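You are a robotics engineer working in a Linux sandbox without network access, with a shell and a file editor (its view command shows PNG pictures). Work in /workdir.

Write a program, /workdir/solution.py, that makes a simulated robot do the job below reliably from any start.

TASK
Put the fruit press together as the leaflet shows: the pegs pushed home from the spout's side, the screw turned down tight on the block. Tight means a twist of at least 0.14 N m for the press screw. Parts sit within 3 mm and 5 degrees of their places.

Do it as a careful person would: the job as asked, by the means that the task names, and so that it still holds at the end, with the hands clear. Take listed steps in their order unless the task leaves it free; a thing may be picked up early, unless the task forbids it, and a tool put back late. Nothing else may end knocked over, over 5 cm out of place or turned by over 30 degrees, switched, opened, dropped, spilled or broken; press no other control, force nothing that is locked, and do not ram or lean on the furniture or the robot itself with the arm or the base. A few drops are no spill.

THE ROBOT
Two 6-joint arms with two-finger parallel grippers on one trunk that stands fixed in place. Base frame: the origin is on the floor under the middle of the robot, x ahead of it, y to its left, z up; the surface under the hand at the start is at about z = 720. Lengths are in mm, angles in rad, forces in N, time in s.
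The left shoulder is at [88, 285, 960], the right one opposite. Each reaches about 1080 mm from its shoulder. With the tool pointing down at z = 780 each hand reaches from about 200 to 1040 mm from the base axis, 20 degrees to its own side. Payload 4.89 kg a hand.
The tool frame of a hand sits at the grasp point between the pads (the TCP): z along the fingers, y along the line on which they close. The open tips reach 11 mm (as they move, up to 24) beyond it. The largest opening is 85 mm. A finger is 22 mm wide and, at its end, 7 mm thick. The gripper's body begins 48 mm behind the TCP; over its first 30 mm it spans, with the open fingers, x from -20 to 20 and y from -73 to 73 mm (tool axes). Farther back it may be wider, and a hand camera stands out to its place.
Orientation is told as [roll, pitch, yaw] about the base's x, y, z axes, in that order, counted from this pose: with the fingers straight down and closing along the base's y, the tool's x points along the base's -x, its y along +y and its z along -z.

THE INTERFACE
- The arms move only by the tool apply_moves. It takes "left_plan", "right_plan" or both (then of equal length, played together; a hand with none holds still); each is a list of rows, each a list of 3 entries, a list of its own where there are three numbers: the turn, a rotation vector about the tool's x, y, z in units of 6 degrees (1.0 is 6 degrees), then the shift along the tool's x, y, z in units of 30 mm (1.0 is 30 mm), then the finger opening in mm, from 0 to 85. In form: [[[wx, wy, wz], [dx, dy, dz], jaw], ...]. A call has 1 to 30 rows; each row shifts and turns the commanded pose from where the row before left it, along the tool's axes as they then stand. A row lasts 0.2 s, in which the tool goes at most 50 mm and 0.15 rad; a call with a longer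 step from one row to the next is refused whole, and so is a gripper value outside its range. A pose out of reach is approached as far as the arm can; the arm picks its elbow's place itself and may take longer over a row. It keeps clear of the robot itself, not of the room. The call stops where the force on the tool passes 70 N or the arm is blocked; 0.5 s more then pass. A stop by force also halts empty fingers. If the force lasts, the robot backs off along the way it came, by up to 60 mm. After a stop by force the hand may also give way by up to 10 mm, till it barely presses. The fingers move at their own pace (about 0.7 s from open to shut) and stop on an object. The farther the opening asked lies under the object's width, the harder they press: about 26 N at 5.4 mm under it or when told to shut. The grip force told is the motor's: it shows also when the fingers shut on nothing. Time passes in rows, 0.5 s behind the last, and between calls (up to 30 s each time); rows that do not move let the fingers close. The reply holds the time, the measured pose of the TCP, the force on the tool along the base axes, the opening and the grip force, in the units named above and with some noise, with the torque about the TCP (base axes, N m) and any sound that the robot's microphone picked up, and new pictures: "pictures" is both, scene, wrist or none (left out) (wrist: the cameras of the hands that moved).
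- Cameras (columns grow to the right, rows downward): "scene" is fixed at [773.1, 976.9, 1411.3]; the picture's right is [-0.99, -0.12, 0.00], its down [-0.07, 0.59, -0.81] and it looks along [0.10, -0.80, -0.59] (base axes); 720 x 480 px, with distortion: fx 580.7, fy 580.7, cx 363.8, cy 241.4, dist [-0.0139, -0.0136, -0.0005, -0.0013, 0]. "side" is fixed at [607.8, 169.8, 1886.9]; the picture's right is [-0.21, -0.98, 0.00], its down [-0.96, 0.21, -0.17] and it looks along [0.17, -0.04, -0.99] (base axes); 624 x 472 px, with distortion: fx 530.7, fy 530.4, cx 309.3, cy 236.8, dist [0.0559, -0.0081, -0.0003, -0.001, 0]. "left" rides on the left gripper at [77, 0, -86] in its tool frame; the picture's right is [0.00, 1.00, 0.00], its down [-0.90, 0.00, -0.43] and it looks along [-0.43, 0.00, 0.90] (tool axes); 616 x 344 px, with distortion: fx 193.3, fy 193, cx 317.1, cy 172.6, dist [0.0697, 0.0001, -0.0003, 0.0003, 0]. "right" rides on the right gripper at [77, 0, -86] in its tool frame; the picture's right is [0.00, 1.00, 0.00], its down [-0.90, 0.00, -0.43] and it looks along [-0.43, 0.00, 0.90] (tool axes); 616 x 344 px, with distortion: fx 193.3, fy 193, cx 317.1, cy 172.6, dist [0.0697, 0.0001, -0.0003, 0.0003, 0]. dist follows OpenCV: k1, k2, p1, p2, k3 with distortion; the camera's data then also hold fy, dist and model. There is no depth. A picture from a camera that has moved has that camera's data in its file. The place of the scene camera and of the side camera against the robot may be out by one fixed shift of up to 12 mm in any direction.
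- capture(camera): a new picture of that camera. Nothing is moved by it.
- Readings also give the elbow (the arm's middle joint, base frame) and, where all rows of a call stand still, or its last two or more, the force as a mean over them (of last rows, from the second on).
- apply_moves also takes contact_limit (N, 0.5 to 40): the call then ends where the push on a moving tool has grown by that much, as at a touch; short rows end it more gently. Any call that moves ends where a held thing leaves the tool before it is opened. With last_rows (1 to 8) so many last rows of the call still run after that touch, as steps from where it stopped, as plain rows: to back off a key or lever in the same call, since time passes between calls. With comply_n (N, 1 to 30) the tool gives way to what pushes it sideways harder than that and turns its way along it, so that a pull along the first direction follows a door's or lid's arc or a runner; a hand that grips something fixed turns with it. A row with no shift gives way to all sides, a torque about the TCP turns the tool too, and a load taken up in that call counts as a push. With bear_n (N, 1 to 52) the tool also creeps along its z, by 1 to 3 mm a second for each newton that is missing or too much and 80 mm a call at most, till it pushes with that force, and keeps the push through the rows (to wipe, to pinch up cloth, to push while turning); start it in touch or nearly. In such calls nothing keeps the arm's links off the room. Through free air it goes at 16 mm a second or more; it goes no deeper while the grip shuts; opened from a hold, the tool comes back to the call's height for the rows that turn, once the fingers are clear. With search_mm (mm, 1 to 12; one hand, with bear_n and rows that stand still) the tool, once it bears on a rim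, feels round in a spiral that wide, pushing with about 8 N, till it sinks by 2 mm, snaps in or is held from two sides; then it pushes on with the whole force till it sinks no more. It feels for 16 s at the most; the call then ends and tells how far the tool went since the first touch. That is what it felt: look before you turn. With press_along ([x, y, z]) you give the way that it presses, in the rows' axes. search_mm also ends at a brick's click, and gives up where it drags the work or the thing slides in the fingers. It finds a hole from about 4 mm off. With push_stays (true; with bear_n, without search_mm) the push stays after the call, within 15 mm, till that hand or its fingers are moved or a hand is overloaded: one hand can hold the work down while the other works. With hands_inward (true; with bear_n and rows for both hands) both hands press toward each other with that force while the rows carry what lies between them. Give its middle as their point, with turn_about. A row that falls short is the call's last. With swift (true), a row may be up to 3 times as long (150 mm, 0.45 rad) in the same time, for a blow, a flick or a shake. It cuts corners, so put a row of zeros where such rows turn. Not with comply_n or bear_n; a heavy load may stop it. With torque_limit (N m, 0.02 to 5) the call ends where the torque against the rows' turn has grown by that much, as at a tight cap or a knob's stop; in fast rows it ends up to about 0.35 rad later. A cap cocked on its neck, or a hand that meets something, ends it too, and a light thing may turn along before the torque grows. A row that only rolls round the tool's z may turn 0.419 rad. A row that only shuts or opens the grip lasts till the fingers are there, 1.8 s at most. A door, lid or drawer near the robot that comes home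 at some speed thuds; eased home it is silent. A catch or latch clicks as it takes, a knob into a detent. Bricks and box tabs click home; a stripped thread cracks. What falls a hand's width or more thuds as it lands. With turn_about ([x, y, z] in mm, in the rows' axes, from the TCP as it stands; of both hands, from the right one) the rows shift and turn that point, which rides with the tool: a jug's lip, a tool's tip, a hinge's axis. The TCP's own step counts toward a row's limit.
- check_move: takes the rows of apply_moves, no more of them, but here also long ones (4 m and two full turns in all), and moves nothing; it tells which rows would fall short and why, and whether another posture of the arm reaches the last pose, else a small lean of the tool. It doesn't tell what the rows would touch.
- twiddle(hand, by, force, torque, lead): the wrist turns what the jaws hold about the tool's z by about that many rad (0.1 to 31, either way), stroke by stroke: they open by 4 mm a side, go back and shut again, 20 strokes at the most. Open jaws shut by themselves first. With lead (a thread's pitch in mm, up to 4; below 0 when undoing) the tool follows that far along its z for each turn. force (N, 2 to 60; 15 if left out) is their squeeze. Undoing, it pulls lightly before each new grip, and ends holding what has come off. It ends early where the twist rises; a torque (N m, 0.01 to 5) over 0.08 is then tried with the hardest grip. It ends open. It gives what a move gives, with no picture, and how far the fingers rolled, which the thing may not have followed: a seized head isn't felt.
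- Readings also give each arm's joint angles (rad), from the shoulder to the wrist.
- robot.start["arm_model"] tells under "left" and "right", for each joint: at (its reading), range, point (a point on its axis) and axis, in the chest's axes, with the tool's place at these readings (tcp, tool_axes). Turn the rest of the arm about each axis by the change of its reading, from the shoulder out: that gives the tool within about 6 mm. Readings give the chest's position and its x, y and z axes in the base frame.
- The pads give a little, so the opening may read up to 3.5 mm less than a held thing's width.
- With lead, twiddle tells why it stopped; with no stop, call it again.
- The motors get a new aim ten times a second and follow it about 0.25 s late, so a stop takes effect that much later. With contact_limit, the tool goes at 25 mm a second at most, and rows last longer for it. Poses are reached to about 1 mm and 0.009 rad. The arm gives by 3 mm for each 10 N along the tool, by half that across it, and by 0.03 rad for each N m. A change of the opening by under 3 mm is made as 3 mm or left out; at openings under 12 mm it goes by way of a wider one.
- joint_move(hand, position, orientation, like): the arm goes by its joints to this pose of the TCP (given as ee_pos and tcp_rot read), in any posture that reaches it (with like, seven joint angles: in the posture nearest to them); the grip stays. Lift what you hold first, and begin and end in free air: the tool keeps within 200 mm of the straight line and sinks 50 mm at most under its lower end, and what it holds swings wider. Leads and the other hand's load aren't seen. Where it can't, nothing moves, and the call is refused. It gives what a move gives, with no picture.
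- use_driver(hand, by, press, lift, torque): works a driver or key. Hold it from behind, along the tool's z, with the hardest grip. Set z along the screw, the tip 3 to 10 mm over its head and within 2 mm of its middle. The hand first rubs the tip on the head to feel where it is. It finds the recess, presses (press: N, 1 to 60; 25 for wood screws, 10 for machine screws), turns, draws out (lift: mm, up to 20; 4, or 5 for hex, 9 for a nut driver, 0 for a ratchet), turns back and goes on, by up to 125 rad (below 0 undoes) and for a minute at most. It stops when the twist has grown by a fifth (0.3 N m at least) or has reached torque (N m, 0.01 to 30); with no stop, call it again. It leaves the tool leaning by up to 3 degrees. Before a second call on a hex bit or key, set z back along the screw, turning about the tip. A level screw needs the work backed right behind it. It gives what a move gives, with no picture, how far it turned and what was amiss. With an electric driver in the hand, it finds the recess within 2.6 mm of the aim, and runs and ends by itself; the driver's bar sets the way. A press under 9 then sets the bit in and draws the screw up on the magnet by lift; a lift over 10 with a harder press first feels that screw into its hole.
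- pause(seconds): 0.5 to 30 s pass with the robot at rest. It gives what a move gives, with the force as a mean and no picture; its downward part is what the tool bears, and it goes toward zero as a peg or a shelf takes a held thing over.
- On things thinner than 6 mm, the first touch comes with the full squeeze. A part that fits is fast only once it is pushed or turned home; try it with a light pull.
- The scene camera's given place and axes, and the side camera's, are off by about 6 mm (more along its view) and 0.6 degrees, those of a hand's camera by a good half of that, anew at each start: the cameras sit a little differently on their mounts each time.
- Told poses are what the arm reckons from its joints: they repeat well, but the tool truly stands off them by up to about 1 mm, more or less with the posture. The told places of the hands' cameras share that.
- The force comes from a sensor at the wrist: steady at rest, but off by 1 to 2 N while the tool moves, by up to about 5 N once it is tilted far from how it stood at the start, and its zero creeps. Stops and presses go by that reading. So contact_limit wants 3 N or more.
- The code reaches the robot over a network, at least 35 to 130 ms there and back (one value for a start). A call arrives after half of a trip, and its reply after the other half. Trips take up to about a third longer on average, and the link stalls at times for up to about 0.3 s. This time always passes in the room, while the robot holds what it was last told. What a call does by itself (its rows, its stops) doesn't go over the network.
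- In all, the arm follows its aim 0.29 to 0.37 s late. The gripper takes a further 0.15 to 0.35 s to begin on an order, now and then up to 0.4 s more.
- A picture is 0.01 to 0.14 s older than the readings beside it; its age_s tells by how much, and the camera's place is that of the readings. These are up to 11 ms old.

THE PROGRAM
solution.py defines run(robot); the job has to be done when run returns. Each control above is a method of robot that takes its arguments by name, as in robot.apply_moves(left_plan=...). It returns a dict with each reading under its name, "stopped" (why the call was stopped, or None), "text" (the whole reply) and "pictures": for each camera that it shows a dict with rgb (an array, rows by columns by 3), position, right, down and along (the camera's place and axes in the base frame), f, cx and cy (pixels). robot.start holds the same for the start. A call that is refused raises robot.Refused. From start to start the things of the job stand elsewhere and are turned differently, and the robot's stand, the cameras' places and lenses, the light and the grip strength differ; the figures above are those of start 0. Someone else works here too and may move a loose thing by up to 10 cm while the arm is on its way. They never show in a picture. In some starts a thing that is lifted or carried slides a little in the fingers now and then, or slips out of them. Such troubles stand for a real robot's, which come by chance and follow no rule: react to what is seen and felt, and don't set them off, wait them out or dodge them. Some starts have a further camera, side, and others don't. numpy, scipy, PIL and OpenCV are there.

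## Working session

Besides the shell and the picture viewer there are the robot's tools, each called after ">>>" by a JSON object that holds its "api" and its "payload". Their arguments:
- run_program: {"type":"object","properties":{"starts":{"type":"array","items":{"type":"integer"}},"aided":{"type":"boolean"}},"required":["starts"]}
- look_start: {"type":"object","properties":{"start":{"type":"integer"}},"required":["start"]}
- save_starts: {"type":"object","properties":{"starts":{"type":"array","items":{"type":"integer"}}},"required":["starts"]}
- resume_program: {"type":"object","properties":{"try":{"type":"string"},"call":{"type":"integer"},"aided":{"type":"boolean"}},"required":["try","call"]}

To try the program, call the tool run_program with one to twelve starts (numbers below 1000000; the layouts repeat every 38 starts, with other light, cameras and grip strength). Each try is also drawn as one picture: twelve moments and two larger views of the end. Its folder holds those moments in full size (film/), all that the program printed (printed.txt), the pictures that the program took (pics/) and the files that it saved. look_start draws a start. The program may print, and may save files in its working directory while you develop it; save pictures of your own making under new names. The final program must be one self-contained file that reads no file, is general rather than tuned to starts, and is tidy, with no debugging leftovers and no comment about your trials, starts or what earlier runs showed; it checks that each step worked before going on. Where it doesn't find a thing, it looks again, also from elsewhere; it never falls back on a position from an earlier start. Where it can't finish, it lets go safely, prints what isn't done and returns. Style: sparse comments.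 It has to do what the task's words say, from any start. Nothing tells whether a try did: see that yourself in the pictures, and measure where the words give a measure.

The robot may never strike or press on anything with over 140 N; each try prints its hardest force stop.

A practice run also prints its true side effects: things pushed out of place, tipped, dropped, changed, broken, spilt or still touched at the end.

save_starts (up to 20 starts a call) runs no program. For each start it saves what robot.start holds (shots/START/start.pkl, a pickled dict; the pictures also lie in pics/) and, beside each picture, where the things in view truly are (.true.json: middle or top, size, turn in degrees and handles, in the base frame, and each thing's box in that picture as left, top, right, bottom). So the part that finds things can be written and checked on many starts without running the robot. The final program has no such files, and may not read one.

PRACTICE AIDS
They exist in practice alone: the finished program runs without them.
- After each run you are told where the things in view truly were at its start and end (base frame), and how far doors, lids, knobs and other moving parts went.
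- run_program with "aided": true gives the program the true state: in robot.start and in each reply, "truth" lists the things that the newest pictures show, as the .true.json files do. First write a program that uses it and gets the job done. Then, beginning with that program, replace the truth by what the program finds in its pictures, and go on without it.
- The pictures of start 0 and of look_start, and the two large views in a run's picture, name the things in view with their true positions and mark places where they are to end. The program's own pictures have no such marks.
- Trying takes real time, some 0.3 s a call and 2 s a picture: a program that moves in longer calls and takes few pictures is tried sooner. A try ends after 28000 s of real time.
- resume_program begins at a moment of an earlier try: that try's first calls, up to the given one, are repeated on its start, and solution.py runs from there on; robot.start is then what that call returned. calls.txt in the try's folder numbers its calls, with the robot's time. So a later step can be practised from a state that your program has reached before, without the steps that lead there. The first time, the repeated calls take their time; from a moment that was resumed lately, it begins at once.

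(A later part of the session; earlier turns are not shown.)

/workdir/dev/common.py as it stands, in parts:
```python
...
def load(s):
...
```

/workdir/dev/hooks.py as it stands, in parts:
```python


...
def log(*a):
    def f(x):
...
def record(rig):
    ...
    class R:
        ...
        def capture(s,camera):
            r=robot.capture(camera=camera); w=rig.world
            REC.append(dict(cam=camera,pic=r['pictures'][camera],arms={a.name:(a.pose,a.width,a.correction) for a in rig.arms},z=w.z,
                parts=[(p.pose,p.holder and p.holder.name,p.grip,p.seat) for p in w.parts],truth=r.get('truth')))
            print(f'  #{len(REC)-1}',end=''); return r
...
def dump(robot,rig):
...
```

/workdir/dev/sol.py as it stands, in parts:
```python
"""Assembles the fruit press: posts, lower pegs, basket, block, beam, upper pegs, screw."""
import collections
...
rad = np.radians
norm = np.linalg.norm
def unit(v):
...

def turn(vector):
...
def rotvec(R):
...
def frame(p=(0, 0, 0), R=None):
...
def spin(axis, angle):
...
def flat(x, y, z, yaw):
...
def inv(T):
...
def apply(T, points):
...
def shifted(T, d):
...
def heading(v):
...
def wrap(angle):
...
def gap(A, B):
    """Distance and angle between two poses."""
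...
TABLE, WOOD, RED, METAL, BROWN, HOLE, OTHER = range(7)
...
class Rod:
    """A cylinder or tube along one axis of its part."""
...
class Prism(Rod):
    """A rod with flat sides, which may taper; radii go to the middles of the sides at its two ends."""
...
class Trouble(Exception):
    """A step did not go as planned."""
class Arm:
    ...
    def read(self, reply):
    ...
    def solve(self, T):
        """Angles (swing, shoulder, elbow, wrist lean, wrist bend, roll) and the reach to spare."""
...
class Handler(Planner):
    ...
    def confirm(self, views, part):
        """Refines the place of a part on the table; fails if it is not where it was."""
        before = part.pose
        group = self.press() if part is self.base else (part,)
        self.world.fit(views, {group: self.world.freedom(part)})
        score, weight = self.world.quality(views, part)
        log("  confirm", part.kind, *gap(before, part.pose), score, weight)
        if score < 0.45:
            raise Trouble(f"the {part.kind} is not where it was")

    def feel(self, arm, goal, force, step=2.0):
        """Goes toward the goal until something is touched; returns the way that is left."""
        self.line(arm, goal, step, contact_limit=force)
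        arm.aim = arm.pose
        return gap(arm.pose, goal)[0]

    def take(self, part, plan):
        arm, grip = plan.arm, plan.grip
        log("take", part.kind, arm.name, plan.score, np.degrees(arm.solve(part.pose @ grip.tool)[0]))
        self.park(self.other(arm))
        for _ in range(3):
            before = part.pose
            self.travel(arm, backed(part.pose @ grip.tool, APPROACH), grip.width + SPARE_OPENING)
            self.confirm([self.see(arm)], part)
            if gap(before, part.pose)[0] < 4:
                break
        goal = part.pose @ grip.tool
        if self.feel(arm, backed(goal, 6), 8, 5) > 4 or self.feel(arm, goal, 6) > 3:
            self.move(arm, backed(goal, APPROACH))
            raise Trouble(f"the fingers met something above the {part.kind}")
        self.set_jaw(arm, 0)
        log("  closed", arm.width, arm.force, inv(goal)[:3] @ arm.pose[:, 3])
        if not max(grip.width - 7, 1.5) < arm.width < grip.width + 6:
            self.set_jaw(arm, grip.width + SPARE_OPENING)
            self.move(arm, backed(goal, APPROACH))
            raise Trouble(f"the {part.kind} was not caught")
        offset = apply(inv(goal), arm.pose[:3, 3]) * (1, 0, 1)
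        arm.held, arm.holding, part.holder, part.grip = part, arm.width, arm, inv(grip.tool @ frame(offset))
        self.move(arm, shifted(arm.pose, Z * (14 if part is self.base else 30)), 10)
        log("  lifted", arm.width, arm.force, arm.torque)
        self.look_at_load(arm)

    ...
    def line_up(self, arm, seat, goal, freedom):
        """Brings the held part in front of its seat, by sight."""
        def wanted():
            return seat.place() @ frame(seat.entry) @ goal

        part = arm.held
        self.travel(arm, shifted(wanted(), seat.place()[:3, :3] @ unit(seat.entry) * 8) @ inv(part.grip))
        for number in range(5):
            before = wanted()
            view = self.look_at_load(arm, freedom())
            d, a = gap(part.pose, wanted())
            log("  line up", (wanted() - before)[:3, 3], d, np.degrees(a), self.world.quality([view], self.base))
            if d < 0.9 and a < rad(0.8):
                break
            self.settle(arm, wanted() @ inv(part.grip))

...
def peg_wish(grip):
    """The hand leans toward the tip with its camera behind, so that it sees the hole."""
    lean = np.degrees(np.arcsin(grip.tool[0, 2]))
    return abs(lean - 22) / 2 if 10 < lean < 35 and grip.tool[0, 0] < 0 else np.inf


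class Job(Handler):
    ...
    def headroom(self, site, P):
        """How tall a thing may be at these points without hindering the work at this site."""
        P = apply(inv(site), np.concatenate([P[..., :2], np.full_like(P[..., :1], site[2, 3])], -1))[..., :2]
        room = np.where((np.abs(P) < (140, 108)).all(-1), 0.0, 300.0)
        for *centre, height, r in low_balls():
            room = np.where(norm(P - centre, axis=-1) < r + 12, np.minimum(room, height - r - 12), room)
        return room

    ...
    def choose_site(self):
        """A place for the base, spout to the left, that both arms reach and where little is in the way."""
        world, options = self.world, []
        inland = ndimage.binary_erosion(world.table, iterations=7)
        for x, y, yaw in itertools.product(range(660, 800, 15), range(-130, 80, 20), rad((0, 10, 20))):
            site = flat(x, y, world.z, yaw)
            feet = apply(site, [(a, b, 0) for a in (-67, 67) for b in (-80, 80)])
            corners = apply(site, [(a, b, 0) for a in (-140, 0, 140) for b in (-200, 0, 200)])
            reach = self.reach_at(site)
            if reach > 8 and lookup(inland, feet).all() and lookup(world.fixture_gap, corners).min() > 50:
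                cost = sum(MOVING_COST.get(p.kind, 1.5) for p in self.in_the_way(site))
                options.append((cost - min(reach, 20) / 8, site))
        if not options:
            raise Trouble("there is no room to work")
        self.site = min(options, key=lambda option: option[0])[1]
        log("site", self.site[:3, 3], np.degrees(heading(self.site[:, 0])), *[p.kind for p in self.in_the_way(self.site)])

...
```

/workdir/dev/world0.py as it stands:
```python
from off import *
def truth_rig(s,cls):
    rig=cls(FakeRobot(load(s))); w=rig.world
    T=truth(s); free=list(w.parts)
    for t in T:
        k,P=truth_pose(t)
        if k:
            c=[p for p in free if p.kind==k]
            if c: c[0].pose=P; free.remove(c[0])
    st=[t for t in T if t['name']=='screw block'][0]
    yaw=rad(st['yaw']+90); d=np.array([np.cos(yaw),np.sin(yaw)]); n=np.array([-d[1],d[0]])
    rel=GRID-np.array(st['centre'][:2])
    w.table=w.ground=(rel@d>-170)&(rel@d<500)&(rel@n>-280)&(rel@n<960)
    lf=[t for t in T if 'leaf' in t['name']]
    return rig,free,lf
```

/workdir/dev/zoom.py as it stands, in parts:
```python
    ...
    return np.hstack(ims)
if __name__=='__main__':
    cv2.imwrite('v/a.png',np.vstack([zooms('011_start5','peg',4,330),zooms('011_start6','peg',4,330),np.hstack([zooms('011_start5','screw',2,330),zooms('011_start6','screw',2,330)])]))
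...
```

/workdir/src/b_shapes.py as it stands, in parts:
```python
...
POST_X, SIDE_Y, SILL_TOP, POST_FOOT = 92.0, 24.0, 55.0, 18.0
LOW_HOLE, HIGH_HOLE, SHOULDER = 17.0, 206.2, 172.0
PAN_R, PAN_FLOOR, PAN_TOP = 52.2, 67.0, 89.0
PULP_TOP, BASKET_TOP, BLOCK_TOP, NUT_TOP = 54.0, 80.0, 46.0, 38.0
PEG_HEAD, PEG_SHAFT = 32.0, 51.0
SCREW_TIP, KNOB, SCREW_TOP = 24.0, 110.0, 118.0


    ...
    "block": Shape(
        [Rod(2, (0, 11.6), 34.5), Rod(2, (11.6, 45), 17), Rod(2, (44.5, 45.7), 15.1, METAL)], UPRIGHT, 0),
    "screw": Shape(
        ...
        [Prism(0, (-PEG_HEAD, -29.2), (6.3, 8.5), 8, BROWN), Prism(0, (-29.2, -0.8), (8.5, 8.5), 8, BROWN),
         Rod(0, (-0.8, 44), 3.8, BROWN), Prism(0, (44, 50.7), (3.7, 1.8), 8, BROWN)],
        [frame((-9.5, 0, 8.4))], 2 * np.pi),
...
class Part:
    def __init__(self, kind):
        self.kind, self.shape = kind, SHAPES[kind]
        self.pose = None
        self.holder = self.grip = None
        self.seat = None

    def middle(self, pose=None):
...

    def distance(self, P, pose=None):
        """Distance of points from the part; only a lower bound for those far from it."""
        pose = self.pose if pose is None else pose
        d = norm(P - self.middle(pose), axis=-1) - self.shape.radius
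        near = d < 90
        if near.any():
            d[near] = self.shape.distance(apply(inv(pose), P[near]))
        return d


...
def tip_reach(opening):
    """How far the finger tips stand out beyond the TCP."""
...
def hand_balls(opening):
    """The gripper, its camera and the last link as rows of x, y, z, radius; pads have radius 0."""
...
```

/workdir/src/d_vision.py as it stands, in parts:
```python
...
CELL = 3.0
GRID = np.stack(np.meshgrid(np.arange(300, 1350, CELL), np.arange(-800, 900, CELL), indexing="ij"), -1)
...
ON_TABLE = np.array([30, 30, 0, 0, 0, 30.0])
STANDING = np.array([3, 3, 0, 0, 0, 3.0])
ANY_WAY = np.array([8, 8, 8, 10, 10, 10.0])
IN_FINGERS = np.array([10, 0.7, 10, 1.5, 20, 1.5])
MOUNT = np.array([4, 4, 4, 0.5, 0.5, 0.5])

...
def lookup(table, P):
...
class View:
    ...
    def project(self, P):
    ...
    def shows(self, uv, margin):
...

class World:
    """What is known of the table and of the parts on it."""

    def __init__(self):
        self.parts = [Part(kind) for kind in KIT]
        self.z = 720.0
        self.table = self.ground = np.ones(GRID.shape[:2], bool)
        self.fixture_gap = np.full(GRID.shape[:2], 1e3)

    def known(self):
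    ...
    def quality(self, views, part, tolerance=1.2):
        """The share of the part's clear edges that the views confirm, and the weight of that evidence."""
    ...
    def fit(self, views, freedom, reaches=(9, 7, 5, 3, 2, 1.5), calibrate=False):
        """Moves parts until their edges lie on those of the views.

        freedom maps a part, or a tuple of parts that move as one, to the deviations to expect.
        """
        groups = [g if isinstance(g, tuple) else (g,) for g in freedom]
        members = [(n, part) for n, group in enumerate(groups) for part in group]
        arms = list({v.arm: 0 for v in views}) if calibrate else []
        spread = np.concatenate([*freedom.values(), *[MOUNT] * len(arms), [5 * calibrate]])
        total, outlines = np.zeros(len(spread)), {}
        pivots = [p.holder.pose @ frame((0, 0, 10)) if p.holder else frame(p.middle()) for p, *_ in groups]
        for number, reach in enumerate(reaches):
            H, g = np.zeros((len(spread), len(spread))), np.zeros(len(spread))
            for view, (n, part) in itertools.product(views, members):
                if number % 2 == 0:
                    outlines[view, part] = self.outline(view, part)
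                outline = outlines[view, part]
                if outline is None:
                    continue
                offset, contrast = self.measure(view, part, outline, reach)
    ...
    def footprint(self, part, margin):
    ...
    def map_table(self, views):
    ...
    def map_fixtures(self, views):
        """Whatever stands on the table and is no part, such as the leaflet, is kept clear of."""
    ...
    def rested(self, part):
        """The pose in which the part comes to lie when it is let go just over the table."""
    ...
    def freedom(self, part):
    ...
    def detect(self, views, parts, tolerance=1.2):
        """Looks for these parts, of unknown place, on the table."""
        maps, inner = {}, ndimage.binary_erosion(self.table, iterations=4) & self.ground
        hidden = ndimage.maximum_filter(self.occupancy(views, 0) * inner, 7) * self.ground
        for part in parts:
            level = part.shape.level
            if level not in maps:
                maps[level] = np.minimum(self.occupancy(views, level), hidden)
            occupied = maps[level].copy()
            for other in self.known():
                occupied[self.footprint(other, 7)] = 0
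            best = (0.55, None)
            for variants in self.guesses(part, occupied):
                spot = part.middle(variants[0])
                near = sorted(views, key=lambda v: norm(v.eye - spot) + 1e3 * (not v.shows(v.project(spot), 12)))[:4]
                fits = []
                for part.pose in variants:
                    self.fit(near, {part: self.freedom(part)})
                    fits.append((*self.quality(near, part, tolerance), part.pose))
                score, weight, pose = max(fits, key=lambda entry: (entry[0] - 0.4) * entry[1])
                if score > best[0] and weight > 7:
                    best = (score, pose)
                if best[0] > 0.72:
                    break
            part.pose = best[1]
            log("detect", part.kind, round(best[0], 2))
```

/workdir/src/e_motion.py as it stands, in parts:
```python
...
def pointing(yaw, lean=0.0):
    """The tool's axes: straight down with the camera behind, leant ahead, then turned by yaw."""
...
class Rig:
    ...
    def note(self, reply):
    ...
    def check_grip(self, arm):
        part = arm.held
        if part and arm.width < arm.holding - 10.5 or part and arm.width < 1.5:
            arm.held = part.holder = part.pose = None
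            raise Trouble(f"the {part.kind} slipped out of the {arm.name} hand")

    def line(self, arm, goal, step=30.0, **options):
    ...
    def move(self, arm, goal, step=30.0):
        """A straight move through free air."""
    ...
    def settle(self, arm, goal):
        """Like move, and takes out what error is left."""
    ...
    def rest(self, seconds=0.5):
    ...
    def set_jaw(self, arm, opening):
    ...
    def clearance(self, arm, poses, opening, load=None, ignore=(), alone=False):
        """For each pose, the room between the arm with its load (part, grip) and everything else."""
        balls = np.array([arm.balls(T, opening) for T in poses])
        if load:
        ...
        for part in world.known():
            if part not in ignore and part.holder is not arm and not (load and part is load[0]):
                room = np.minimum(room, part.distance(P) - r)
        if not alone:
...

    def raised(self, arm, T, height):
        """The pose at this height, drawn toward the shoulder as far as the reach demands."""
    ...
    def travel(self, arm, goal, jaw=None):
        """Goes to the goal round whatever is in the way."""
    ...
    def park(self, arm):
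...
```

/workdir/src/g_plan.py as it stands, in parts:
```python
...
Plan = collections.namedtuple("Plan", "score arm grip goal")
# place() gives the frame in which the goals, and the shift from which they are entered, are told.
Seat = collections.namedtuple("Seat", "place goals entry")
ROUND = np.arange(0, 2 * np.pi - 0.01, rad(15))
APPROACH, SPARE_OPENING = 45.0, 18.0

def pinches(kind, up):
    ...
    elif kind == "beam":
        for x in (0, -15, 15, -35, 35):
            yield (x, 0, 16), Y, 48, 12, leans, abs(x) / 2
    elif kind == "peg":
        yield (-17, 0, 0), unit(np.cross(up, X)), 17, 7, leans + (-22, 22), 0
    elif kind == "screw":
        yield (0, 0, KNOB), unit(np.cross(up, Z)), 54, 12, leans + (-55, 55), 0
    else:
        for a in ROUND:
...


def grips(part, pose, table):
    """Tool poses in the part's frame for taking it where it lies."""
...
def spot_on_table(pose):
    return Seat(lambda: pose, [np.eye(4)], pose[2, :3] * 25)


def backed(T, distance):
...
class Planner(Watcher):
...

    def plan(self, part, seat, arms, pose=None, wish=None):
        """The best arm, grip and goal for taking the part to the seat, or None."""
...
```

```bash
cd /workdir && cp -r src /tmp/src_v1 && python3 - <<'E'
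def sub(f,a,b,n=1):
    s=open(f).read(); assert a in s,(f,a); open(f,'w').write(s.replace(a,b) if n==0 else s.replace(a,b,n))
f='src/d_vision.py'
sub(f,'''STANDING = np.array([3, 3, 0, 0, 0, 3.0])
ANY_WAY = np.array([8, 8, 8, 10, 10, 10.0])
IN_FINGERS = np.array([10, 0.7, 10, 1.5, 20, 1.5])
''','''STANDING = np.array([3, 3, 0.15, 0, 0, 3.0])
HELD_FAST = np.array([0.4, 0.15, 0.4, 0.3, 0.6, 0.3])
SLID = np.array([6, 0.15, 6, 0.5, 12, 0.5])
''')
sub(f,'''        pivots = [p.holder.pose @ frame((0, 0, 10)) if p.holder else frame(p.middle()) for p, *_ in groups]
''','''        pivots = [p.pivot() for p, *_ in groups]
''')
f='src/b_shapes.py'
sub(f,'''        self.holder = self.grip = None
        self.seat = None
''','''        self.holder = self.grip = self.fast_grip = self.came_from = None
        self.step = None
''')
sub(f,'''    def distance(self, P, pose=None):
        """Distance of points from the part; only a lower bound for those far from it."""
        pose = self.pose if pose is None else pose
        d = norm(P - self.middle(pose), axis=-1) - self.shape.radius
        near = d < 90
        if near.any():
            d[near] = self.shape.distance(apply(inv(pose), P[near]))
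        return d
''','''    def pivot(self):
        """The frame in which small changes of the pose are told."""
        if self.holder:
            return self.holder.pose @ frame((0, 0, 10))
        return frame(self.middle(), self.pose[:3, :3] if self.step else None)

    def distance(self, P):
        """Distance of points from the part; only a lower bound for those far from it."""
        d = norm(P - self.middle(), axis=-1) - self.shape.radius
        near = d < 90
        if near.any():
            d[near] = self.shape.distance(apply(inv(self.pose), P[near]))
        return d
''')
sub(f,'''PAN_R, PAN_FLOOR, PAN_TOP = 52.2, 67.0, 89.0
PULP_TOP, BASKET_TOP, BLOCK_TOP, NUT_TOP = 54.0, 80.0, 46.0, 38.0
PEG_HEAD, PEG_SHAFT = 32.0, 51.0
SCREW_TIP, KNOB, SCREW_TOP = 24.0, 110.0, 118.0
''','''PAN_FLOOR, PAN_TOP = 67.0, 89.0
PULP_TOP, BASKET_TOP, BLOCK_TOP, NUT_TOP = 54.0, 80.0, 45.7, 38.0
PEG_HEAD, PEG_SHAFT = 32.0, 50.7
SCREW_TIP, KNOB, PITCH = 19.5, 110.0, 8.0
''')
sub(f,"Rod(2, (44.5, 45.7), 15.1, METAL)","Rod(2, (44.5, BLOCK_TOP), 15.1, METAL)")
sub(f,"Prism(0, (44, 50.7)","Prism(0, (44, PEG_SHAFT)")
f='src/e_motion.py'
sub(f,'''        if part and arm.width < arm.holding - 10.5 or part and arm.width < 1.5:
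''','''        if part and arm.width < max(arm.holding - 11, 1.5):
''')
sub(f,'''            if part not in ignore and part.holder is not arm and not (load and part is load[0]):
''','''            if part not in ignore and part.holder is not arm and not (load and load[0].kind == "base" and part.step):
''')
E
cat > src/f_look.py <<'E'


# ---------------------------------------------------------------- finding the parts

# x, y (for the left arm), height over the table, yaw and lean in degrees.
STATIONS = np.array([(620, 520, 200, 0, -15), (830, 520, 180, -80, -5), (840, 330, 170, 0, 15), (640, 280, 170, 85, 5),
                     (630, 90, 190, 0, -15), (810, 130, 170, -75, 22), (820, 60, 170, 45, 15)])
DETOURS = np.array([(0, 0, 0, 0, 0), (40, 70, -15, 35, 5), (-50, -60, 20, -35, 10)])


class Watcher(Rig):
    def __init__(self, robot):
        super().__init__(robot)
        self.base = self.world.parts[0]
        self.tours = 0

    def press(self):
        return (self.base, *(p for p in self.world.known() if p.step))

    def loose(self):
        return [p for p in self.world.known() if p is not self.base and not p.step]

    def tour(self):
        views, stations = [], STATIONS + DETOURS[self.tours % len(DETOURS)]
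        self.tours += 1
        for arm in self.arms:
            self.park(self.other(arm))
            for x, y, height, yaw, lean in stations:
                for extra in (0, 60, 120, 180):
                    T = frame((x, y * arm.side, self.world.z + height), pointing(rad(yaw) * arm.side, rad(lean)))
                    T = self.raised(arm, T, T[2, 3] + extra)
                    if arm.slack(T) > 3 and self.clearance(arm, [T], 40)[0] > 25:
                        self.travel(arm, T, 40)
                        views.append(self.see(arm))
                        break
        return views

    def first_look(self, views):
        """Finds all parts; a rough first pass serves to learn how the cameras sit on their mounts."""
        world = self.world
        for tolerance, reaches in ((2.6, (7, 6, 5, 4, 3, 3, 2, 2)), (1.2, (3, 2, 2, 1.5))):
            for part in world.parts:
                part.pose = None
            world.map_table(views)
            world.detect(views, [p for p in world.parts if tolerance < 2 or p.kind != "screw"], tolerance)
            if world.known():
                world.fit(views, {p: world.freedom(p) for p in world.known()}, reaches, calibrate=True)
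        world.detect(views, [p for p in world.parts if p.pose is None])
        world.map_fixtures(views)

    def still_there(self, views, part):
        """Refines the place of a part that stands on the table, and tells whether the views confirm it."""
        group = self.press() if part is self.base else (part,)
        before = [p.pose for p in group]
        self.world.fit(views, {group: self.world.freedom(part)})
        score, weight = self.world.quality(views, part)
        log("  confirm", part.kind, *gap(before[0], part.pose), score, weight)
        if score < 0.45:
            for member, pose in zip(group, before):
                member.pose = pose
        return score >= 0.45

    def look_again(self, views):
        world = self.world
        if self.base.pose is not None and not self.still_there(nearest(views, self.base.middle(), 6), self.base):
            press, before = self.press(), [p.pose for p in self.press()]
            for part in press:
                part.pose = None
            world.detect(views, [self.base])
            change = np.eye(4) if self.base.pose is None else self.base.pose @ inv(before[0])
            for part, pose in zip(press, before):
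                part.pose = change @ pose
        for part in self.loose():
            if not self.still_there(nearest(views, part.middle()), part):
                part.pose = None
        world.detect(views, [p for p in world.parts if p.pose is None])

    def take_stock(self):
        views = []
        for _ in DETOURS:
            views += self.tour()
            if self.world.known():
                self.look_again(views)
            else:
                self.first_look(views)
            if all(p.pose is not None for p in self.world.parts if p.kind != "stand"):
                return
E
python3 - <<'E'
def sub(f,a,b,n=1):
    s=open(f).read(); assert a in s,(f,a); open(f,'w').write(s.replace(a,b) if n==0 else s.replace(a,b,n))
f='/workdir/src/d_vision.py'
sub(f,'''class World:
''','''def nearest(views, spot, count=4):
    return sorted(views, key=lambda v: norm(v.eye - spot) + 1e3 * (not v.shows(v.project(spot), 12)))[:count]


class World:
''')
sub(f,'''                spot = part.middle(variants[0])
                near = sorted(views, key=lambda v: norm(v.eye - spot) + 1e3 * (not v.shows(v.project(spot), 12)))[:4]
                fits = []
''','''                near, fits = nearest(views, part.middle(variants[0])), []
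''')
f='/workdir/src/g_plan.py'
sub(f,'''# place() gives the frame in which the goals, and the shift from which they are entered, are told.
Seat = collections.namedtuple("Seat", "place goals entry")
''','''# Poses in which a part may end, the shift from which it gets there, and an extra cost for each grip.
Seat = collections.namedtuple("Seat", "goals entry wish")
''')
sub(f,'''        for x in (0, -15, 15, -35, 35):
            yield (x, 0, 16), Y, 48, 12, leans, abs(x) / 2
''','''        for x in (0, -15, 15, -35, 35, -65, 65):
            yield (x, 0, 16), Y, 48, 12, leans, abs(x) / 2
''')
sub(f,'''        yield (0, 0, KNOB), unit(np.cross(up, Z)), 54, 12, leans + (-55, 55), 0
''','''        yield (0, 0, KNOB), unit(np.cross(up, Z)), 56, 12, leans, 0
        for z in (76, 60):
            yield (0, 0, z), unit(np.cross(up, Z)), 12, 7, leans, 20
''')
sub(f,'''    return Seat(lambda: pose, [np.eye(4)], pose[2, :3] * 25)
''','''    return Seat([pose], Z * 25, None)
''')
s=open(f).read()
a=s.index('    def plan(self')
s=s[:a]+'''    def plan(self, part, seat, pose=None):
        """The best arm, grip and goal (its number) for taking the part to the seat, or None."""
        pose = part.pose if pose is None else pose
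        picks = []
        for grip in grips(part, pose, self.world.z):
            cost, T = grip.cost + (seat.wish(grip) if seat.wish else 0), pose @ grip.tool
            opening = grip.width + SPARE_OPENING
            balls = hand_balls(opening)
            balls = balls[balls[:, 3] > 0]
            if cost < np.inf and (part.shape.distance(apply(grip.tool, balls[:, :3])) - balls[:, 3]).min() > 3:
                for arm in self.arms:
                    merit = self.merit(arm, [T, backed(T, APPROACH), shifted(T, Z * LIFT)], opening, part)
                    if merit is not None:
                        picks.append((merit - cost, arm, grip))
        picks.sort(key=lambda pick: -pick[0])
        best = None
        for number, (score, arm, grip) in enumerate(picks):
            if best and (score + 24 < best.score or number > 60):
                break
            start = arm.solve(pose @ grip.tool)[0]
            for index, goal in enumerate(seat.goals):
                T = goal @ grip.tool
                effort = np.abs(arm.solve(T)[0] - start)[3:].sum()
                if best and score + 24 - effort < best.score:
                    continue
                merit = self.merit(arm, [T, shifted(T, seat.entry), backed(T, 35)], grip.width + 12, part)
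                if merit is not None and (not best or score + merit - effort > best.score):
                    best = Plan(score + merit - effort, arm, grip, index)
        return best

    def free_spots(self, part, keep_out):
        """Poses on the table with room for the part and the fingers, the handiest first."""
        world = self.world
        taken = ~world.table | keep_out | (world.fixture_gap < 30)
        for other in world.known():
            if other is not part:
                taken |= world.footprint(other, 6)
        room = ndimage.distance_transform_edt(~taken) * CELL
        cells = GRID[::8, ::8].reshape(-1, 2)
        cells = cells[(lookup(room, cells) > 25) & (norm(cells, axis=1) < 1010)]
        here, lying = part.middle(), world.rested(part)
        lying = shifted(lying, -here * (1, 1, 0))
        spots = []
        for yaw in ROUND[::2] if part.shape.yaws else (0,):
            outline = apply(spin(Z, yaw) @ lying, part.shape.points)[:, :2]
            gaps = lookup(room, cells[:, None] + outline).min(1)
            for cell, width in zip(cells[gaps > 16], gaps[gaps > 16]):
                cost = norm(cell - here[:2]) + 30 * abs(wrap(yaw)) + 7 * max(36 - width, 0) + 2 * max(norm(cell) - 850, 0)
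                spots.append((cost, cell, yaw))
        offered = []
        for _, cell, yaw in sorted(spots, key=lambda spot: spot[0]):
            if len(offered) < 40 and all(norm(cell - c) > 70 or abs(wrap(yaw - y)) > 0.9 for c, y in offered):
                offered.append((cell, yaw))
                yield flat(*cell, 0, yaw) @ lying
'''
s=s.replace("APPROACH, SPARE_OPENING = 45.0, 18.0","APPROACH, LIFT, SPARE_OPENING = 45, 45, 18")
open(f,'w').write(s)
E
cat > src/h_hands.py <<'E'


# ---------------------------------------------------------------- taking and putting

class Handler(Planner):
    def __init__(self, robot):
        super().__init__(robot)
        self.ceiling = np.full(GRID.shape[:2], 300.0)

    def confirm(self, arm, part):
        if not self.still_there([self.see(arm)], part):
            raise Trouble(f"the {part.kind} is not where it was")

    def feel(self, arm, goal, force, step=2.0):
        """Goes toward the goal until something is touched; returns the way that is left."""
        self.line(arm, goal, step, contact_limit=force)
        arm.aim = arm.pose
        return gap(arm.pose, goal)[0]

    def pinch(self, arm, part, grip):
        """Goes the last bit to the part and shuts the fingers on it."""
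        goal = part.pose @ grip.tool
        if self.feel(arm, backed(goal, 6), 8, 5) > 4 or self.feel(arm, goal, 6) > 3:
            self.move(arm, backed(goal, APPROACH))
            raise Trouble(f"the fingers met something above the {part.kind}")
        self.set_jaw(arm, 0)
        log("  closed", arm.width, arm.force, inv(goal)[:3] @ arm.pose[:, 3])
        if not max(grip.width - 8, 1.5) < arm.width < grip.width + 6:
            self.set_jaw(arm, grip.width + SPARE_OPENING)
            self.move(arm, backed(goal, APPROACH))
            raise Trouble(f"the {part.kind} was not caught")
        offset = apply(inv(goal), arm.pose[:3, 3]) * (1, 0, 1)
        arm.held, arm.holding, part.holder = part, arm.width, arm
        part.grip = part.fast_grip = inv(grip.tool @ frame(offset))

    def take(self, part, plan):
        arm, grip = plan.arm, plan.grip
        log("take", part.kind, arm.name, plan.score, np.degrees(arm.solve(part.pose @ grip.tool)[0]))
        self.park(self.other(arm))
        for _ in range(3):
            before = part.pose
            self.travel(arm, backed(part.pose @ grip.tool, APPROACH), grip.width + SPARE_OPENING)
            self.confirm(arm, part)
            if gap(before, part.pose)[0] < 4:
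                break
        part.came_from = part.pose
        self.pinch(arm, part, grip)
        self.move(arm, shifted(arm.pose, Z * (14 if part is self.base else LIFT)), 12)
        log("  lifted", arm.width, arm.force, arm.torque)
        self.look_at_load(arm)

    def look_at_load(self, arm):
        """Measures how the part sits in the fingers; it is taken to have slid only if that fits clearly better."""
        part, view, world = arm.held, self.see(arm), self.world

        def attempt(start, freedom, reaches):
            part.pose = start
            world.fit([view], {part: freedom}, reaches)
            return world.quality([view], part, 0.9)[0], part.pose

        fast = arm.pose @ part.fast_grip
        score, pose = attempt(fast, HELD_FAST, (3, 2, 2, 1.5))
        other = 0
        if score < 0.85:
            down = arm.pose[:3, :3] @ unit(arm.pose[2, :3] * (-1, 0, -1))
            starts = [fast, shifted(fast, down * 7)] + [part.pivot() @ spin(Y, a) @ inv(part.pivot()) @ fast for a in (-0.15, 0.15)]
            other, slid = max((attempt(T, SLID, (12, 9, 7, 5, 3, 2, 2, 1.5)) for T in starts), key=lambda fit: fit[0])
            if other > max(score + 0.2, 0.6):
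                pose, part.fast_grip = slid, inv(arm.pose) @ slid
        part.pose, part.grip = pose, inv(arm.pose) @ pose
        log("  in hand", part.kind, (part.middle() - part.middle(fast)) @ arm.pose[:3, :3],
            np.degrees(rotvec(part.pose[:3, :3] @ fast[:3, :3].T) @ arm.pose[:3, :3]), score, other)
        return view

    def let_go(self, arm):
        part = arm.held
        arm.held = part.holder = None
        arm.aim = arm.pose
        self.set_jaw(arm, arm.width + 12)
        self.move(arm, backed(arm.pose, 35), 15)

    def put_down(self, arm, pose):
        part = arm.held
        riders = [(p, inv(part.came_from) @ p.pose) for p in self.press()[1:] if part is self.base]
        self.travel(arm, shifted(pose, Z * 20) @ inv(part.grip))
        self.look_at_load(arm)
        self.settle(arm, shifted(pose, Z * 14) @ inv(part.grip))
        left = self.feel(arm, shifted(pose, Z * -6) @ inv(part.grip), 4, 1.5)
        log("  down", left, arm.force)
        self.let_go(arm)
        part.pose = self.world.rested(part)
        for rider, place in riders:
            rider.pose = part.pose @ place
        self.confirm(arm, part)

    def move_aside(self, part, usable):
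        """Puts the part on a free spot of the table from which usable(pose) holds, if there is one."""
        if not self.plan(part, spot_on_table(shifted(part.pose, Z * 5))):
            return False
        top = apply(part.pose, part.shape.points)[:, 2].max() - self.world.z
        for pose in self.free_spots(part, self.ceiling < top + 5):
            plan = usable(pose) and self.plan(part, spot_on_table(pose))
            if plan:
                log("aside", part.kind, part.middle(), part.middle(pose))
                self.take(part, plan)
                self.put_down(plan.arm, pose)
                return True
        return False

    def make_room(self, part):
        """Moves the nearest thing that may be moved away from the part."""
        points = apply(part.pose, part.shape.points)
        others = [(p.distance(points).min(), p) for p in self.loose() if p is not part and p.kind != "stand"]
        for distance, other in sorted(others, key=lambda entry: entry[0]):
            if distance < 70 and self.move_aside(other, lambda T: part.distance(apply(T, other.shape.points)).min() > 70):
                return True
        return False

    def fetch(self, parts, seat):
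        """Takes one of the parts in a grip that suits the seat, if need be by way of a handier spot."""
        for _ in range(4):
            plans = [(plan, part) for part in parts for plan in [self.plan(part, seat)] if plan]
            if plans:
                plan, part = max(plans, key=lambda entry: entry[0].score)
                self.take(part, plan)
                return plan
            if not any(self.move_aside(part, functools.partial(self.plan, part, seat)) for part in parts):
                if not any(map(self.make_room, parts)):
                    break
        raise Trouble(f"there is no way to take the {parts[0].kind}")
E
cat > src/i_job.py <<'E'


# ---------------------------------------------------------------- the job

def post_wish(grip):
    """The camera should look from the side of the short tenon."""
    return 0 if grip.tool[2, 0] < 0 else 8


def peg_wish(grip):
    """The hand leans toward the tip with its camera behind, so that it sees the hole."""
    lean = np.degrees(np.arcsin(grip.tool[0, 2]))
    return abs(lean - 22) / 2 if 10 < lean < 35 and grip.tool[0, 0] < 0 else np.inf


def beam_wish(grip):
    return 0 if grip.cost < 20 else np.inf


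def screw_wish(grip):
    """By the knob, with the camera on the side of the tip."""
    return 0 if grip.width > 40 and grip.tool[2, 0] < -0.3 and grip.tool[2, 2] < 0.05 else np.inf


class Step:
    """A part's place in the base's frame, the way out of it, and how far out the part first meets its seat."""

    def __init__(self, name, spot, turns, way, mouth, wish=None, play=(0, 0, 8)):
        self.name, self.kind, self.spot, self.turns = name, name.split()[-1], np.array(spot, float), turns
        self.way, self.mouth, self.wish, self.play = way, mouth, wish, np.array([*play, 0, 0, 0], float)


ENDS = (POST_X, -POST_X)
BEAM_FOOT = POST_FOOT + SHOULDER
HALF_TURNS = [np.eye(4), spin(Z, np.pi)]
ANY_TURN = [spin(Z, a) for a in ROUND]


def peg_steps(name, hole):
    return [Step(name, (x, SIDE_Y, POST_FOOT + hole), [spin(Z, -np.pi / 2)], Y, PEG_SHAFT, peg_wish, (8, 0, 0)) for x in ENDS]


STEPS = [
    *[Step("post", (x, 0, POST_FOOT), HALF_TURNS, Z, SILL_TOP - POST_FOOT, post_wish) for x in ENDS],
    *peg_steps("lower peg", LOW_HOLE),
    Step("basket", (0, 0, PAN_FLOOR), ANY_TURN, Z, PAN_TOP - PAN_FLOOR, play=(5, 5, 0)),
    Step("block", (0, 0, PAN_FLOOR + PULP_TOP), ANY_TURN, Z, BASKET_TOP - PULP_TOP),
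    Step("beam", (0, 0, BEAM_FOOT), HALF_TURNS, Z, 230 - SHOULDER, beam_wish),
    *peg_steps("upper peg", HIGH_HOLE),
    Step("screw", (0, 0, BEAM_FOOT + NUT_TOP - SCREW_TIP), ANY_TURN, Z, SCREW_TIP, screw_wish)]

# Where to try in turn when a part misses its seat: two shifts across its way in mm, a turn about it in degrees.
SEARCH = [(0, 0, 0), (0, 0, 0), (2.2, 0, 0), (-2.2, 0, 0), (0, 2.2, 0), (0, -2.2, 0),
          (2, 2, 1), (-2, -2, -1), (-2, 2, -1), (2, -2, 1)]
TIGHT = 0.28


@functools.lru_cache(None)
def low_balls():
    """The parts of the hand that come near the table while the lower pegs go in."""
    balls = hand_balls(20)
    balls = balls[balls[:, 3] > 20]
    poses = [frame((x, y, 52), pointing(-np.pi / 2, rad(25))) for x in ENDS for y in (50, 85, 120)]
    balls = np.vstack([np.c_[apply(T, balls[:, :3]), balls[:, 3]] for T in poses])
    return balls[balls[:, 2] - balls[:, 3] < 100]


def headroom(site, P):
    """How tall a thing may be at these points without hindering the work at this site."""
    P = apply(inv(site), np.concatenate([P[..., :2], np.full_like(P[..., :1], site[2, 3])], -1))[..., :2]
    room = np.where(np.hypot(np.maximum(np.abs(P[..., 0]) - POST_X, 0), P[..., 1]) < 94, 0.0, 300.0)
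    for *centre, height, r in low_balls():
        room = np.where(norm(P - centre, axis=-1) < r + 12, np.minimum(room, height - r - 12), room)
    return room


class Job(Handler):
    def __init__(self, robot):
        super().__init__(robot)
        self.tight = False

    def fitted(self, step):
        return next((p for p in self.world.parts if p.step is step), None)

    def seat(self, step, site=None):
        site = self.base.pose if site is None else site
        place = site @ frame(step.spot)
        for part in self.press():
            if step.kind == "block" and part.kind == "basket":
                place[:2, 3] = part.pose[:2, 3]
        return Seat([place @ T for T in step.turns], site[:3, :3] @ step.way * (step.mouth + 14), step.wish)

    # ------------------------------------------------------------ the place of work

    def reach_at(self, site):
        """The least slack that the arms have in the hardest poses of the job."""
        def slack(arm, spots, lean, yaw=-np.pi / 2):
            return min(arm.slack(site @ frame(spot, pointing(yaw, rad(lean)))) for spot in spots)

        posts = slack(self.left, [(x, 0, z) for x in ENDS for z in (132, 190)], 55)
        beam = max(slack(self.left, [(0, 0, 280)], 0, yaw) for yaw in (0, np.pi))
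        pegs = min(max(slack(arm, [(x, 45, z), (x, 110, z)], 22) for arm in self.arms) for x in ENDS for z in (50, 240))
        return min(posts, beam, pegs, max(slack(arm, [(0, 0, 355)], 0) for arm in self.arms))

    def in_the_way(self, site):
        loose = [(p, apply(p.pose, p.shape.points)) for p in self.loose()]
        return [p for p, P in loose if (headroom(site, P) < P[:, 2] - site[2, 3]).any()]

    def choose_site(self):
        """A place for the base, spout toward the robot, that the arms reach and where little is in the way."""
        world, options = self.world, []
        inland = ndimage.binary_erosion(world.table, iterations=10)
        grid = itertools.product(range(690, 860, 15), range(-140, 200, 20), rad((60, 75, 90, 105)))
        for site in [self.base.pose] + [flat(x, y, world.z, yaw) for x, y, yaw in grid]:
            feet = apply(site, [(a, b, 0) for a in (-67, 67) for b in (-80, 80)])
            corners = apply(site, [(a, b, 0) for a in (-140, 0, 140) for b in (-90, 0, 200)])
            reach = self.reach_at(site)
            if reach > 12 and lookup(inland, feet).all() and lookup(world.fixture_gap, corners).min() > 50:
                cost = sum({"peg": 1.0, "stand": 20.0}.get(p.kind, 1.5) for p in self.in_the_way(site))
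                options.append((cost - min(reach, 30) / 20 - (site is self.base.pose), site))
        if not options:
            raise Trouble("there is no room to work")
        return min(options, key=lambda option: option[0])[1]

    def set_base(self):
        if self.base.pose is None:
            raise Trouble("the base is not to be found")
        stays = len(self.press()) > 1 and self.reach_at(self.base.pose) > 0
        site = self.base.pose if stays else self.choose_site()
        log("site", site[:3, 3], np.degrees(heading(site[:, 0])), *[p.kind for p in self.in_the_way(site)])
        self.ceiling = headroom(site, GRID)
        moves = site is not self.base.pose
        for part in sorted(self.in_the_way(site), key=lambda p: p.middle()[0]):
            if part.kind != "stand" and not stays:
                if not self.move_aside(part, functools.partial(self.handy, part, site)):
                    raise Trouble(f"the {part.kind} is in the way")
        if moves:
            self.put_down(self.fetch([self.base], spot_on_table(site)).arm, site)

    def handy(self, part, site, pose):
        """Whether the part can be taken from that pose to its place in a press at the site."""
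        before, self.base.pose = self.base.pose, site
        plan = self.plan(part, self.seat(next(s for s in STEPS if s.kind == part.kind)), pose)
        self.base.pose = before
        return plan

    # ------------------------------------------------------------ fitting a part

    def sight_press(self, view):
        if self.world.quality([view], self.base)[1] > 6:
            before = [p.pose for p in self.press()]
            self.world.fit([view], {self.press(): STANDING})
            score, weight = self.world.quality([view], self.base)
            log("  press", (inv(before[0]) @ self.base.pose)[:3, 3], np.degrees(gap(before[0], self.base.pose)[1]), score, weight)
            if score < 0.35:
                for part, pose in zip(self.press(), before):
                    part.pose = pose
                raise Trouble("the press is not where it was")

    def line_up(self, arm, step, goal):
        """Brings the held part in front of its seat, by sight."""
        def wanted(out):
            seat = self.seat(step)
            return shifted(seat.goals[goal], unit(seat.entry) * (step.mouth + out))

        part = arm.held
        # The beam hides the press from the camera, so the first look is taken from beside it.
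        aside = self.base.pose[:3, 1] * (48 if step.kind == "beam" else 0)
        self.travel(arm, shifted(wanted(14), aside) @ inv(part.grip))
        for number in range(4):
            view = self.look_at_load(arm)
            if number == 0 or step.kind != "beam":
                self.sight_press(view)
            d, a = gap(part.pose, wanted(7))
            if d < 2 and a < rad(1.5):
                break
            self.move(arm, wanted(7) @ inv(part.grip))

    def push(self, arm, home, way, mouth):
        """Feels the held part into its seat, giving way sideways; returns how far from home it stopped."""
        self.settle(arm, shifted(home, way * (mouth + 4)))
        self.rest()
        zero, aside, out = arm.force, np.zeros(3), mouth + 4
        while out > -5:
            out -= 1.5 if out > mouth - 7 or out < 5 else min(4.0, out - 3)
            for _ in range(4):
                self.line(arm, shifted(home, way * out + aside))
                force = arm.force - zero
                across = force - way * (force @ way)
                if norm(across) < 1.8:
                    break
                aside = aside + across * min(0.2, 0.8 / norm(across))
            if force @ way > 2.2:
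                break
        left = (arm.pose - home)[:3, 3] @ way
        log("  push", out, left, force, aside)
        return left

    def insert(self, arm, step, goal):
        for a, b, twist in SEARCH:
            self.line_up(arm, step, goal)
            seat = self.seat(step)
            way, along = unit(seat.entry), self.base.pose[:3, 0]
            place = seat.goals[goal]
            place = frame(place[:3, 3] + along * a + np.cross(way, along) * b, turn(way * rad(twist)) @ place[:3, :3])
            home = place @ inv(arm.held.grip)
            if self.push(arm, home, way, step.mouth) < min(step.mouth - 10, 15):
                return
            self.move(arm, shifted(home, way * (step.mouth + 8)), 10)
        raise Trouble(f"the {step.name} does not go in")

    def misfit(self, views, part):
        """How far a fitted part is from its place."""
        seat = self.seat(part.step)
        place = min(seat.goals, key=lambda T: gap(T, part.pose)[1])
        self.world.fit(views, {part: part.step.play}, (7, 5, 3, 2, 1.5))
        score, weight = self.world.quality(views, part)
        log("  misfit", part.kind, (inv(place) @ part.pose)[:3, 3], score, weight)
        return gap(place, part.pose)[0]

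    def fit_part(self, step):
        parts = [p for p in self.loose() if p.kind == step.kind]
        if not parts:
            raise Trouble(f"the {step.name} is not to be found")
        _, arm, grip, goal = self.fetch(parts, self.seat(step))
        part = arm.held
        self.insert(arm, step, goal)
        self.let_go(arm)
        part.step, part.pose = step, self.seat(step).goals[goal]
        view = self.see(arm)
        self.sight_press(view)
        self.misfit([view], part)

    # ------------------------------------------------------------ the screw

    def tighten(self):
        screw = self.fitted(STEPS[-1])
        arm = max(self.arms, key=lambda a: a.slack(self.base.pose @ frame((0, 0, 355), pointing(-np.pi / 2))))
        self.park(self.other(arm))

        def over(height=0.0):
            """The hand at the knob, rolled back as far as it goes, with the pads along two of the knob's sides."""
            T = frame(apply(screw.pose, Z * (KNOB + tip_reach(50) - 12 + height)), pointing(heading(screw.pose[:, 1])))
            return T @ spin(Z, np.floor((arm.solve(T)[0][5] - rad(165)) / rad(60)) * -rad(60) - rad(60))

        self.travel(arm, over(35), 72)
        log("  over", np.degrees(arm.solve(arm.pose)[0]))
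        view = self.see(arm)
        self.sight_press(view)
        for _ in range(12):
            if self.feel(arm, over(), 8, 5) > 4:
                raise Trouble("the fingers met something above the knob")
            self.rest()
            zero = arm.torque[2]
            self.set_jaw(arm, 0)
            log("  knob", arm.width, arm.force, apply(inv(self.base.pose), screw.pose[:3, 3]))
            if arm.width < 40:
                self.set_jaw(arm, 72)
                raise Trouble("the knob was not caught")
            self.tight = self.stroke(arm, screw, zero)
            self.set_jaw(arm, 72)
            if self.tight:
                break
            self.play({arm: [T for k in (2, 1, 0) for T in [over(2) @ spin(Z, rad(80 * k + a)) for a in (60, 40, 20, 0)]]})
        self.move(arm, backed(arm.pose, 35), 15)
        self.sight_press(self.see(arm))
        if not self.tight:
            raise Trouble("the screw does not get tight")

    def stroke(self, arm, screw, zero):
        """Turns the screw by 240 degrees, in small steps when it nears the block; tells whether it is tight."""
        turned = 0
        while turned < 240:
            spare = apply(inv(self.base.pose), screw.pose[:3, 3])[2] - (PAN_FLOOR + PULP_TOP + BLOCK_TOP)
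            gentle = spare < 4.5 or arm.torque[2] - zero > 0.1
            rows, angle = (1, 5) if gentle else (min(6, (240 - turned) // 10) or 1, 10)
            plan = [[[0, 0, angle / 6], [0, 0, 0], 0]] * rows
            before = arm.pose
            reply = self.note(self.robot.apply_moves(pictures="none", bear_n=4, torque_limit=0.45, **{arm.name + "_plan": plan}))
            arm.aim = arm.pose
            roll = rotvec(before[:3, :3].T @ arm.pose[:3, :3])[2]
            screw.pose = screw.pose @ frame(Z * -PITCH * roll / (2 * np.pi), turn(-Z * roll))
            turned += rows * angle
            log("   turn", turned, spare, arm.pose[2, 3] - self.world.z, f"{arm.torque[2] - zero:.3f}", arm.force, reply["stopped"] or "")
            if arm.torque[2] - zero > TIGHT:
                return True
        return False

    # ------------------------------------------------------------ the whole

    def free_hands(self):
        for arm in self.arms:
            if arm.held:
                self.put_down(arm, arm.held.came_from)

    def missing(self):
        return [step.name for step in STEPS if not self.fitted(step)] + ["tightening"] * (not self.tight)

    def work(self):
        for _ in range(8):
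            try:
                self.free_hands()
                self.take_stock()
                self.set_base()
                for step in STEPS:
                    if not self.fitted(step):
                        self.fit_part(step)
                self.tighten()
                break
            except (Trouble, self.robot.Refused) as trouble:
                print("Setback:", trouble)
        for arm in self.arms:
            self.park(arm)
        print("Not done: " + ", ".join(self.missing()) if self.missing() else "The press is put together.")
E
cat > dev/t_plan.py <<'E'
from world0 import *
out=[]
sol.log=lambda *a:None
class Dry(Job):
    def take(s,part,plan):
        arm=plan.arm; s.park(s.other(arm))
        s.travel(arm,backed(part.pose@plan.grip.tool,APPROACH),plan.grip.width+18)
        arm.held,part.holder,part.grip=part,arm,inv(plan.grip.tool); part.came_from=part.pose
        s.go(arm,shifted(part.pose@plan.grip.tool,Z*(14 if part is s.base else LIFT))); arm.width=arm.jaw=arm.holding=plan.grip.width
        lean=np.degrees(np.arccos(-arm.pose[2,2]))
        out.append(f'{part.kind[:4]}:{arm.name[0]}{plan.score:.0f}/{lean:.0f}')
    def go(s,arm,T):
        arm.pose=arm.aim=T
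        if arm.held: arm.held.pose=T@arm.held.grip
    def play(s,plans,**o):
        for a,p in plans.items(): s.go(a,p[-1]); a.width=a.jaw if not a.held else a.width; s.rows+=len(p)
    def drop(s,arm,pose):
        part=arm.held; s.go(arm,pose@inv(part.grip)); arm.held=part.holder=None; s.go(arm,backed(arm.pose,35))
    def put_down(s,arm,pose):
        s.travel(arm,shifted(pose,Z*20)@inv(arm.held.grip)); s.drop(arm,pose); out.append('(down)')
    def look_at_load(s,arm): pass
    def sight_press(s,v): pass
    def see(s,a): pass
    def misfit(s,*a): return 0
    def insert(s,arm,step,goal):
        s.line_up(arm,step,goal); s.goal=s.seat(step).goals[goal]
    def let_go(s,arm): s.drop(arm,s.goal)
if __name__=='__main__':
  for n in map(int,sys.argv[1:]):
    rig,free,lf=truth_rig(n,Dry); out.clear(); rig.rows=0; t=time.process_time()
    try:
        rig.set_base()
        for step in STEPS: rig.fit_part(step)
        res='OK'
    except Trouble as e: res='FAIL '+str(e)
    print(n,res,[p.kind for p in free] or '',np.round([*rig.base.pose[:2,3],np.degrees(heading(rig.base.pose[:,0]))]).astype(int),f'{time.process_time()-t:.0f}s',rig.rows,' '.join(out).replace(' (down)','*'),flush=True)
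E
cat > dev/run1.py <<'E'
def run(robot):
    rig=Job(robot); record(rig)
    try: rig.work()
    finally: dump(robot,rig)
E
sed -i 's/p.grip,p.seat) for/p.grip,p.step and STEPS.index(p.step)+1,p.fast_grip) for/' dev/hooks.py
dev/build.sh dev/hooks.py dev/run1.py; cd dev; export OMP_NUM_THREADS=1; (timeout 500 python3 t_plan.py 0 1 2 3 4 5 > /tmp/a.txt 2>&1 &  timeout 500 python3 t_plan.py 9 10 13 21 30 6 > /tmp/b.txt 2>&1; wait); cat /tmp/a.txt /tmp/b.txt
```

```text
0 OK  [840 140 105] 18s 1059 peg:r42/0* peg:l40/0* base:l45/0* post:l40/15 post:l39/15 peg:l35/22 peg:r39/0* peg:r37/22* bask:r48/0* peg:r34/22 bask:r45/15 bloc:l37/15 beam:l47/0 peg:l36/22 peg:l40/15* peg:l35/22 scre:r44/0
1 OK  [765 -40  60] 9s 876 peg:r37/0* peg:r41/0* peg:l39/0* base:l47/0* post:l45/15 post:l45/15 peg:r35/22 peg:l34/22 bask:r44/30 bloc:r38/0 beam:l46/0 peg:l35/22 peg:r36/22 scre:r45/15
2 FAIL there is no way to take the screw  [780  60  60] 16s 912 bloc:l48/0* peg:r40/15* post:l46/0* base:r35/30* post:l44/15 post:l45/0* post:l44/15 peg:l35/22 peg:r34/22 bask:l48/0 bloc:l38/0 beam:l47/0 peg:r23/30 peg:r40/0* peg:r36/22
3 OK  [750 -20  75] 11s 924 peg:r40/0* peg:l41/0* bloc:r48/0* peg:l41/0* base:l47/15* post:l45/15 post:l45/15 peg:l35/22 peg:l35/22 bask:r48/0 bloc:r38/0 beam:l48/0 peg:l38/22 peg:r30/15 scre:r45/0
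4 OK  [795  80  90] 7s 664 base:l45/0* post:l45/15 post:l43/15 peg:l35/22 peg:r35/22 bask:r48/0 bloc:r37/15 beam:l47/0 peg:r37/22 peg:r37/22 scre:r46/0
5 OK  [795  40  90] 8s 623 base:l48/0* post:l45/15 post:l42/15 peg:r35/22 peg:r35/22 bask:r48/0 bloc:r38/0 beam:l47/0 peg:r38/22 peg:r38/22 scre:r46/0
9 FAIL there is no way to take the basket  [819 128  81] 4s 252 post:l45/15 post:l44/15 peg:l35/22 peg:r35/22
10 FAIL there is no way to take the basket  [765  40  60] 6s 480 peg:r35/0* peg:l39/0* peg:l41/0* base:l45/0* post:l42/15 post:l45/15 peg:l34/22 peg:l34/22
13 OK  [ 750 -100  105] 12s 1171 peg:l41/0* peg:l33/0* base:r48/0* post:l44/15* post:r36/30 post:l44/15* post:r35/30 peg:l34/22 peg:l33/22 bask:r48/0 bloc:r38/0 beam:l-4/45* beam:l46/15 peg:l36/22 peg:l33/22 scre:r44/0
21 FAIL there is no room to work  [936 -17 -79] 2s 0 
30 FAIL there is no way to take the screw  [ 720 -100   60] 9s 721 peg:l41/0* peg:l34/15* peg:l41/0* base:r46/0* post:l45/15 post:l44/15 peg:r35/22 peg:r34/22 bask:r48/0 bloc:r38/0 beam:l47/0 peg:r37/22 peg:l37/22
6 OK  [840 160 105] 8s 807 peg:l35/0* peg:l41/0* post:l39/0* base:l45/0* post:l41/15 post:l30/15 peg:r35/22 peg:r35/22 bask:r45/30 bloc:l38/0 beam:l47/0 peg:l38/22 peg:l37/22 scre:l44/15
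```

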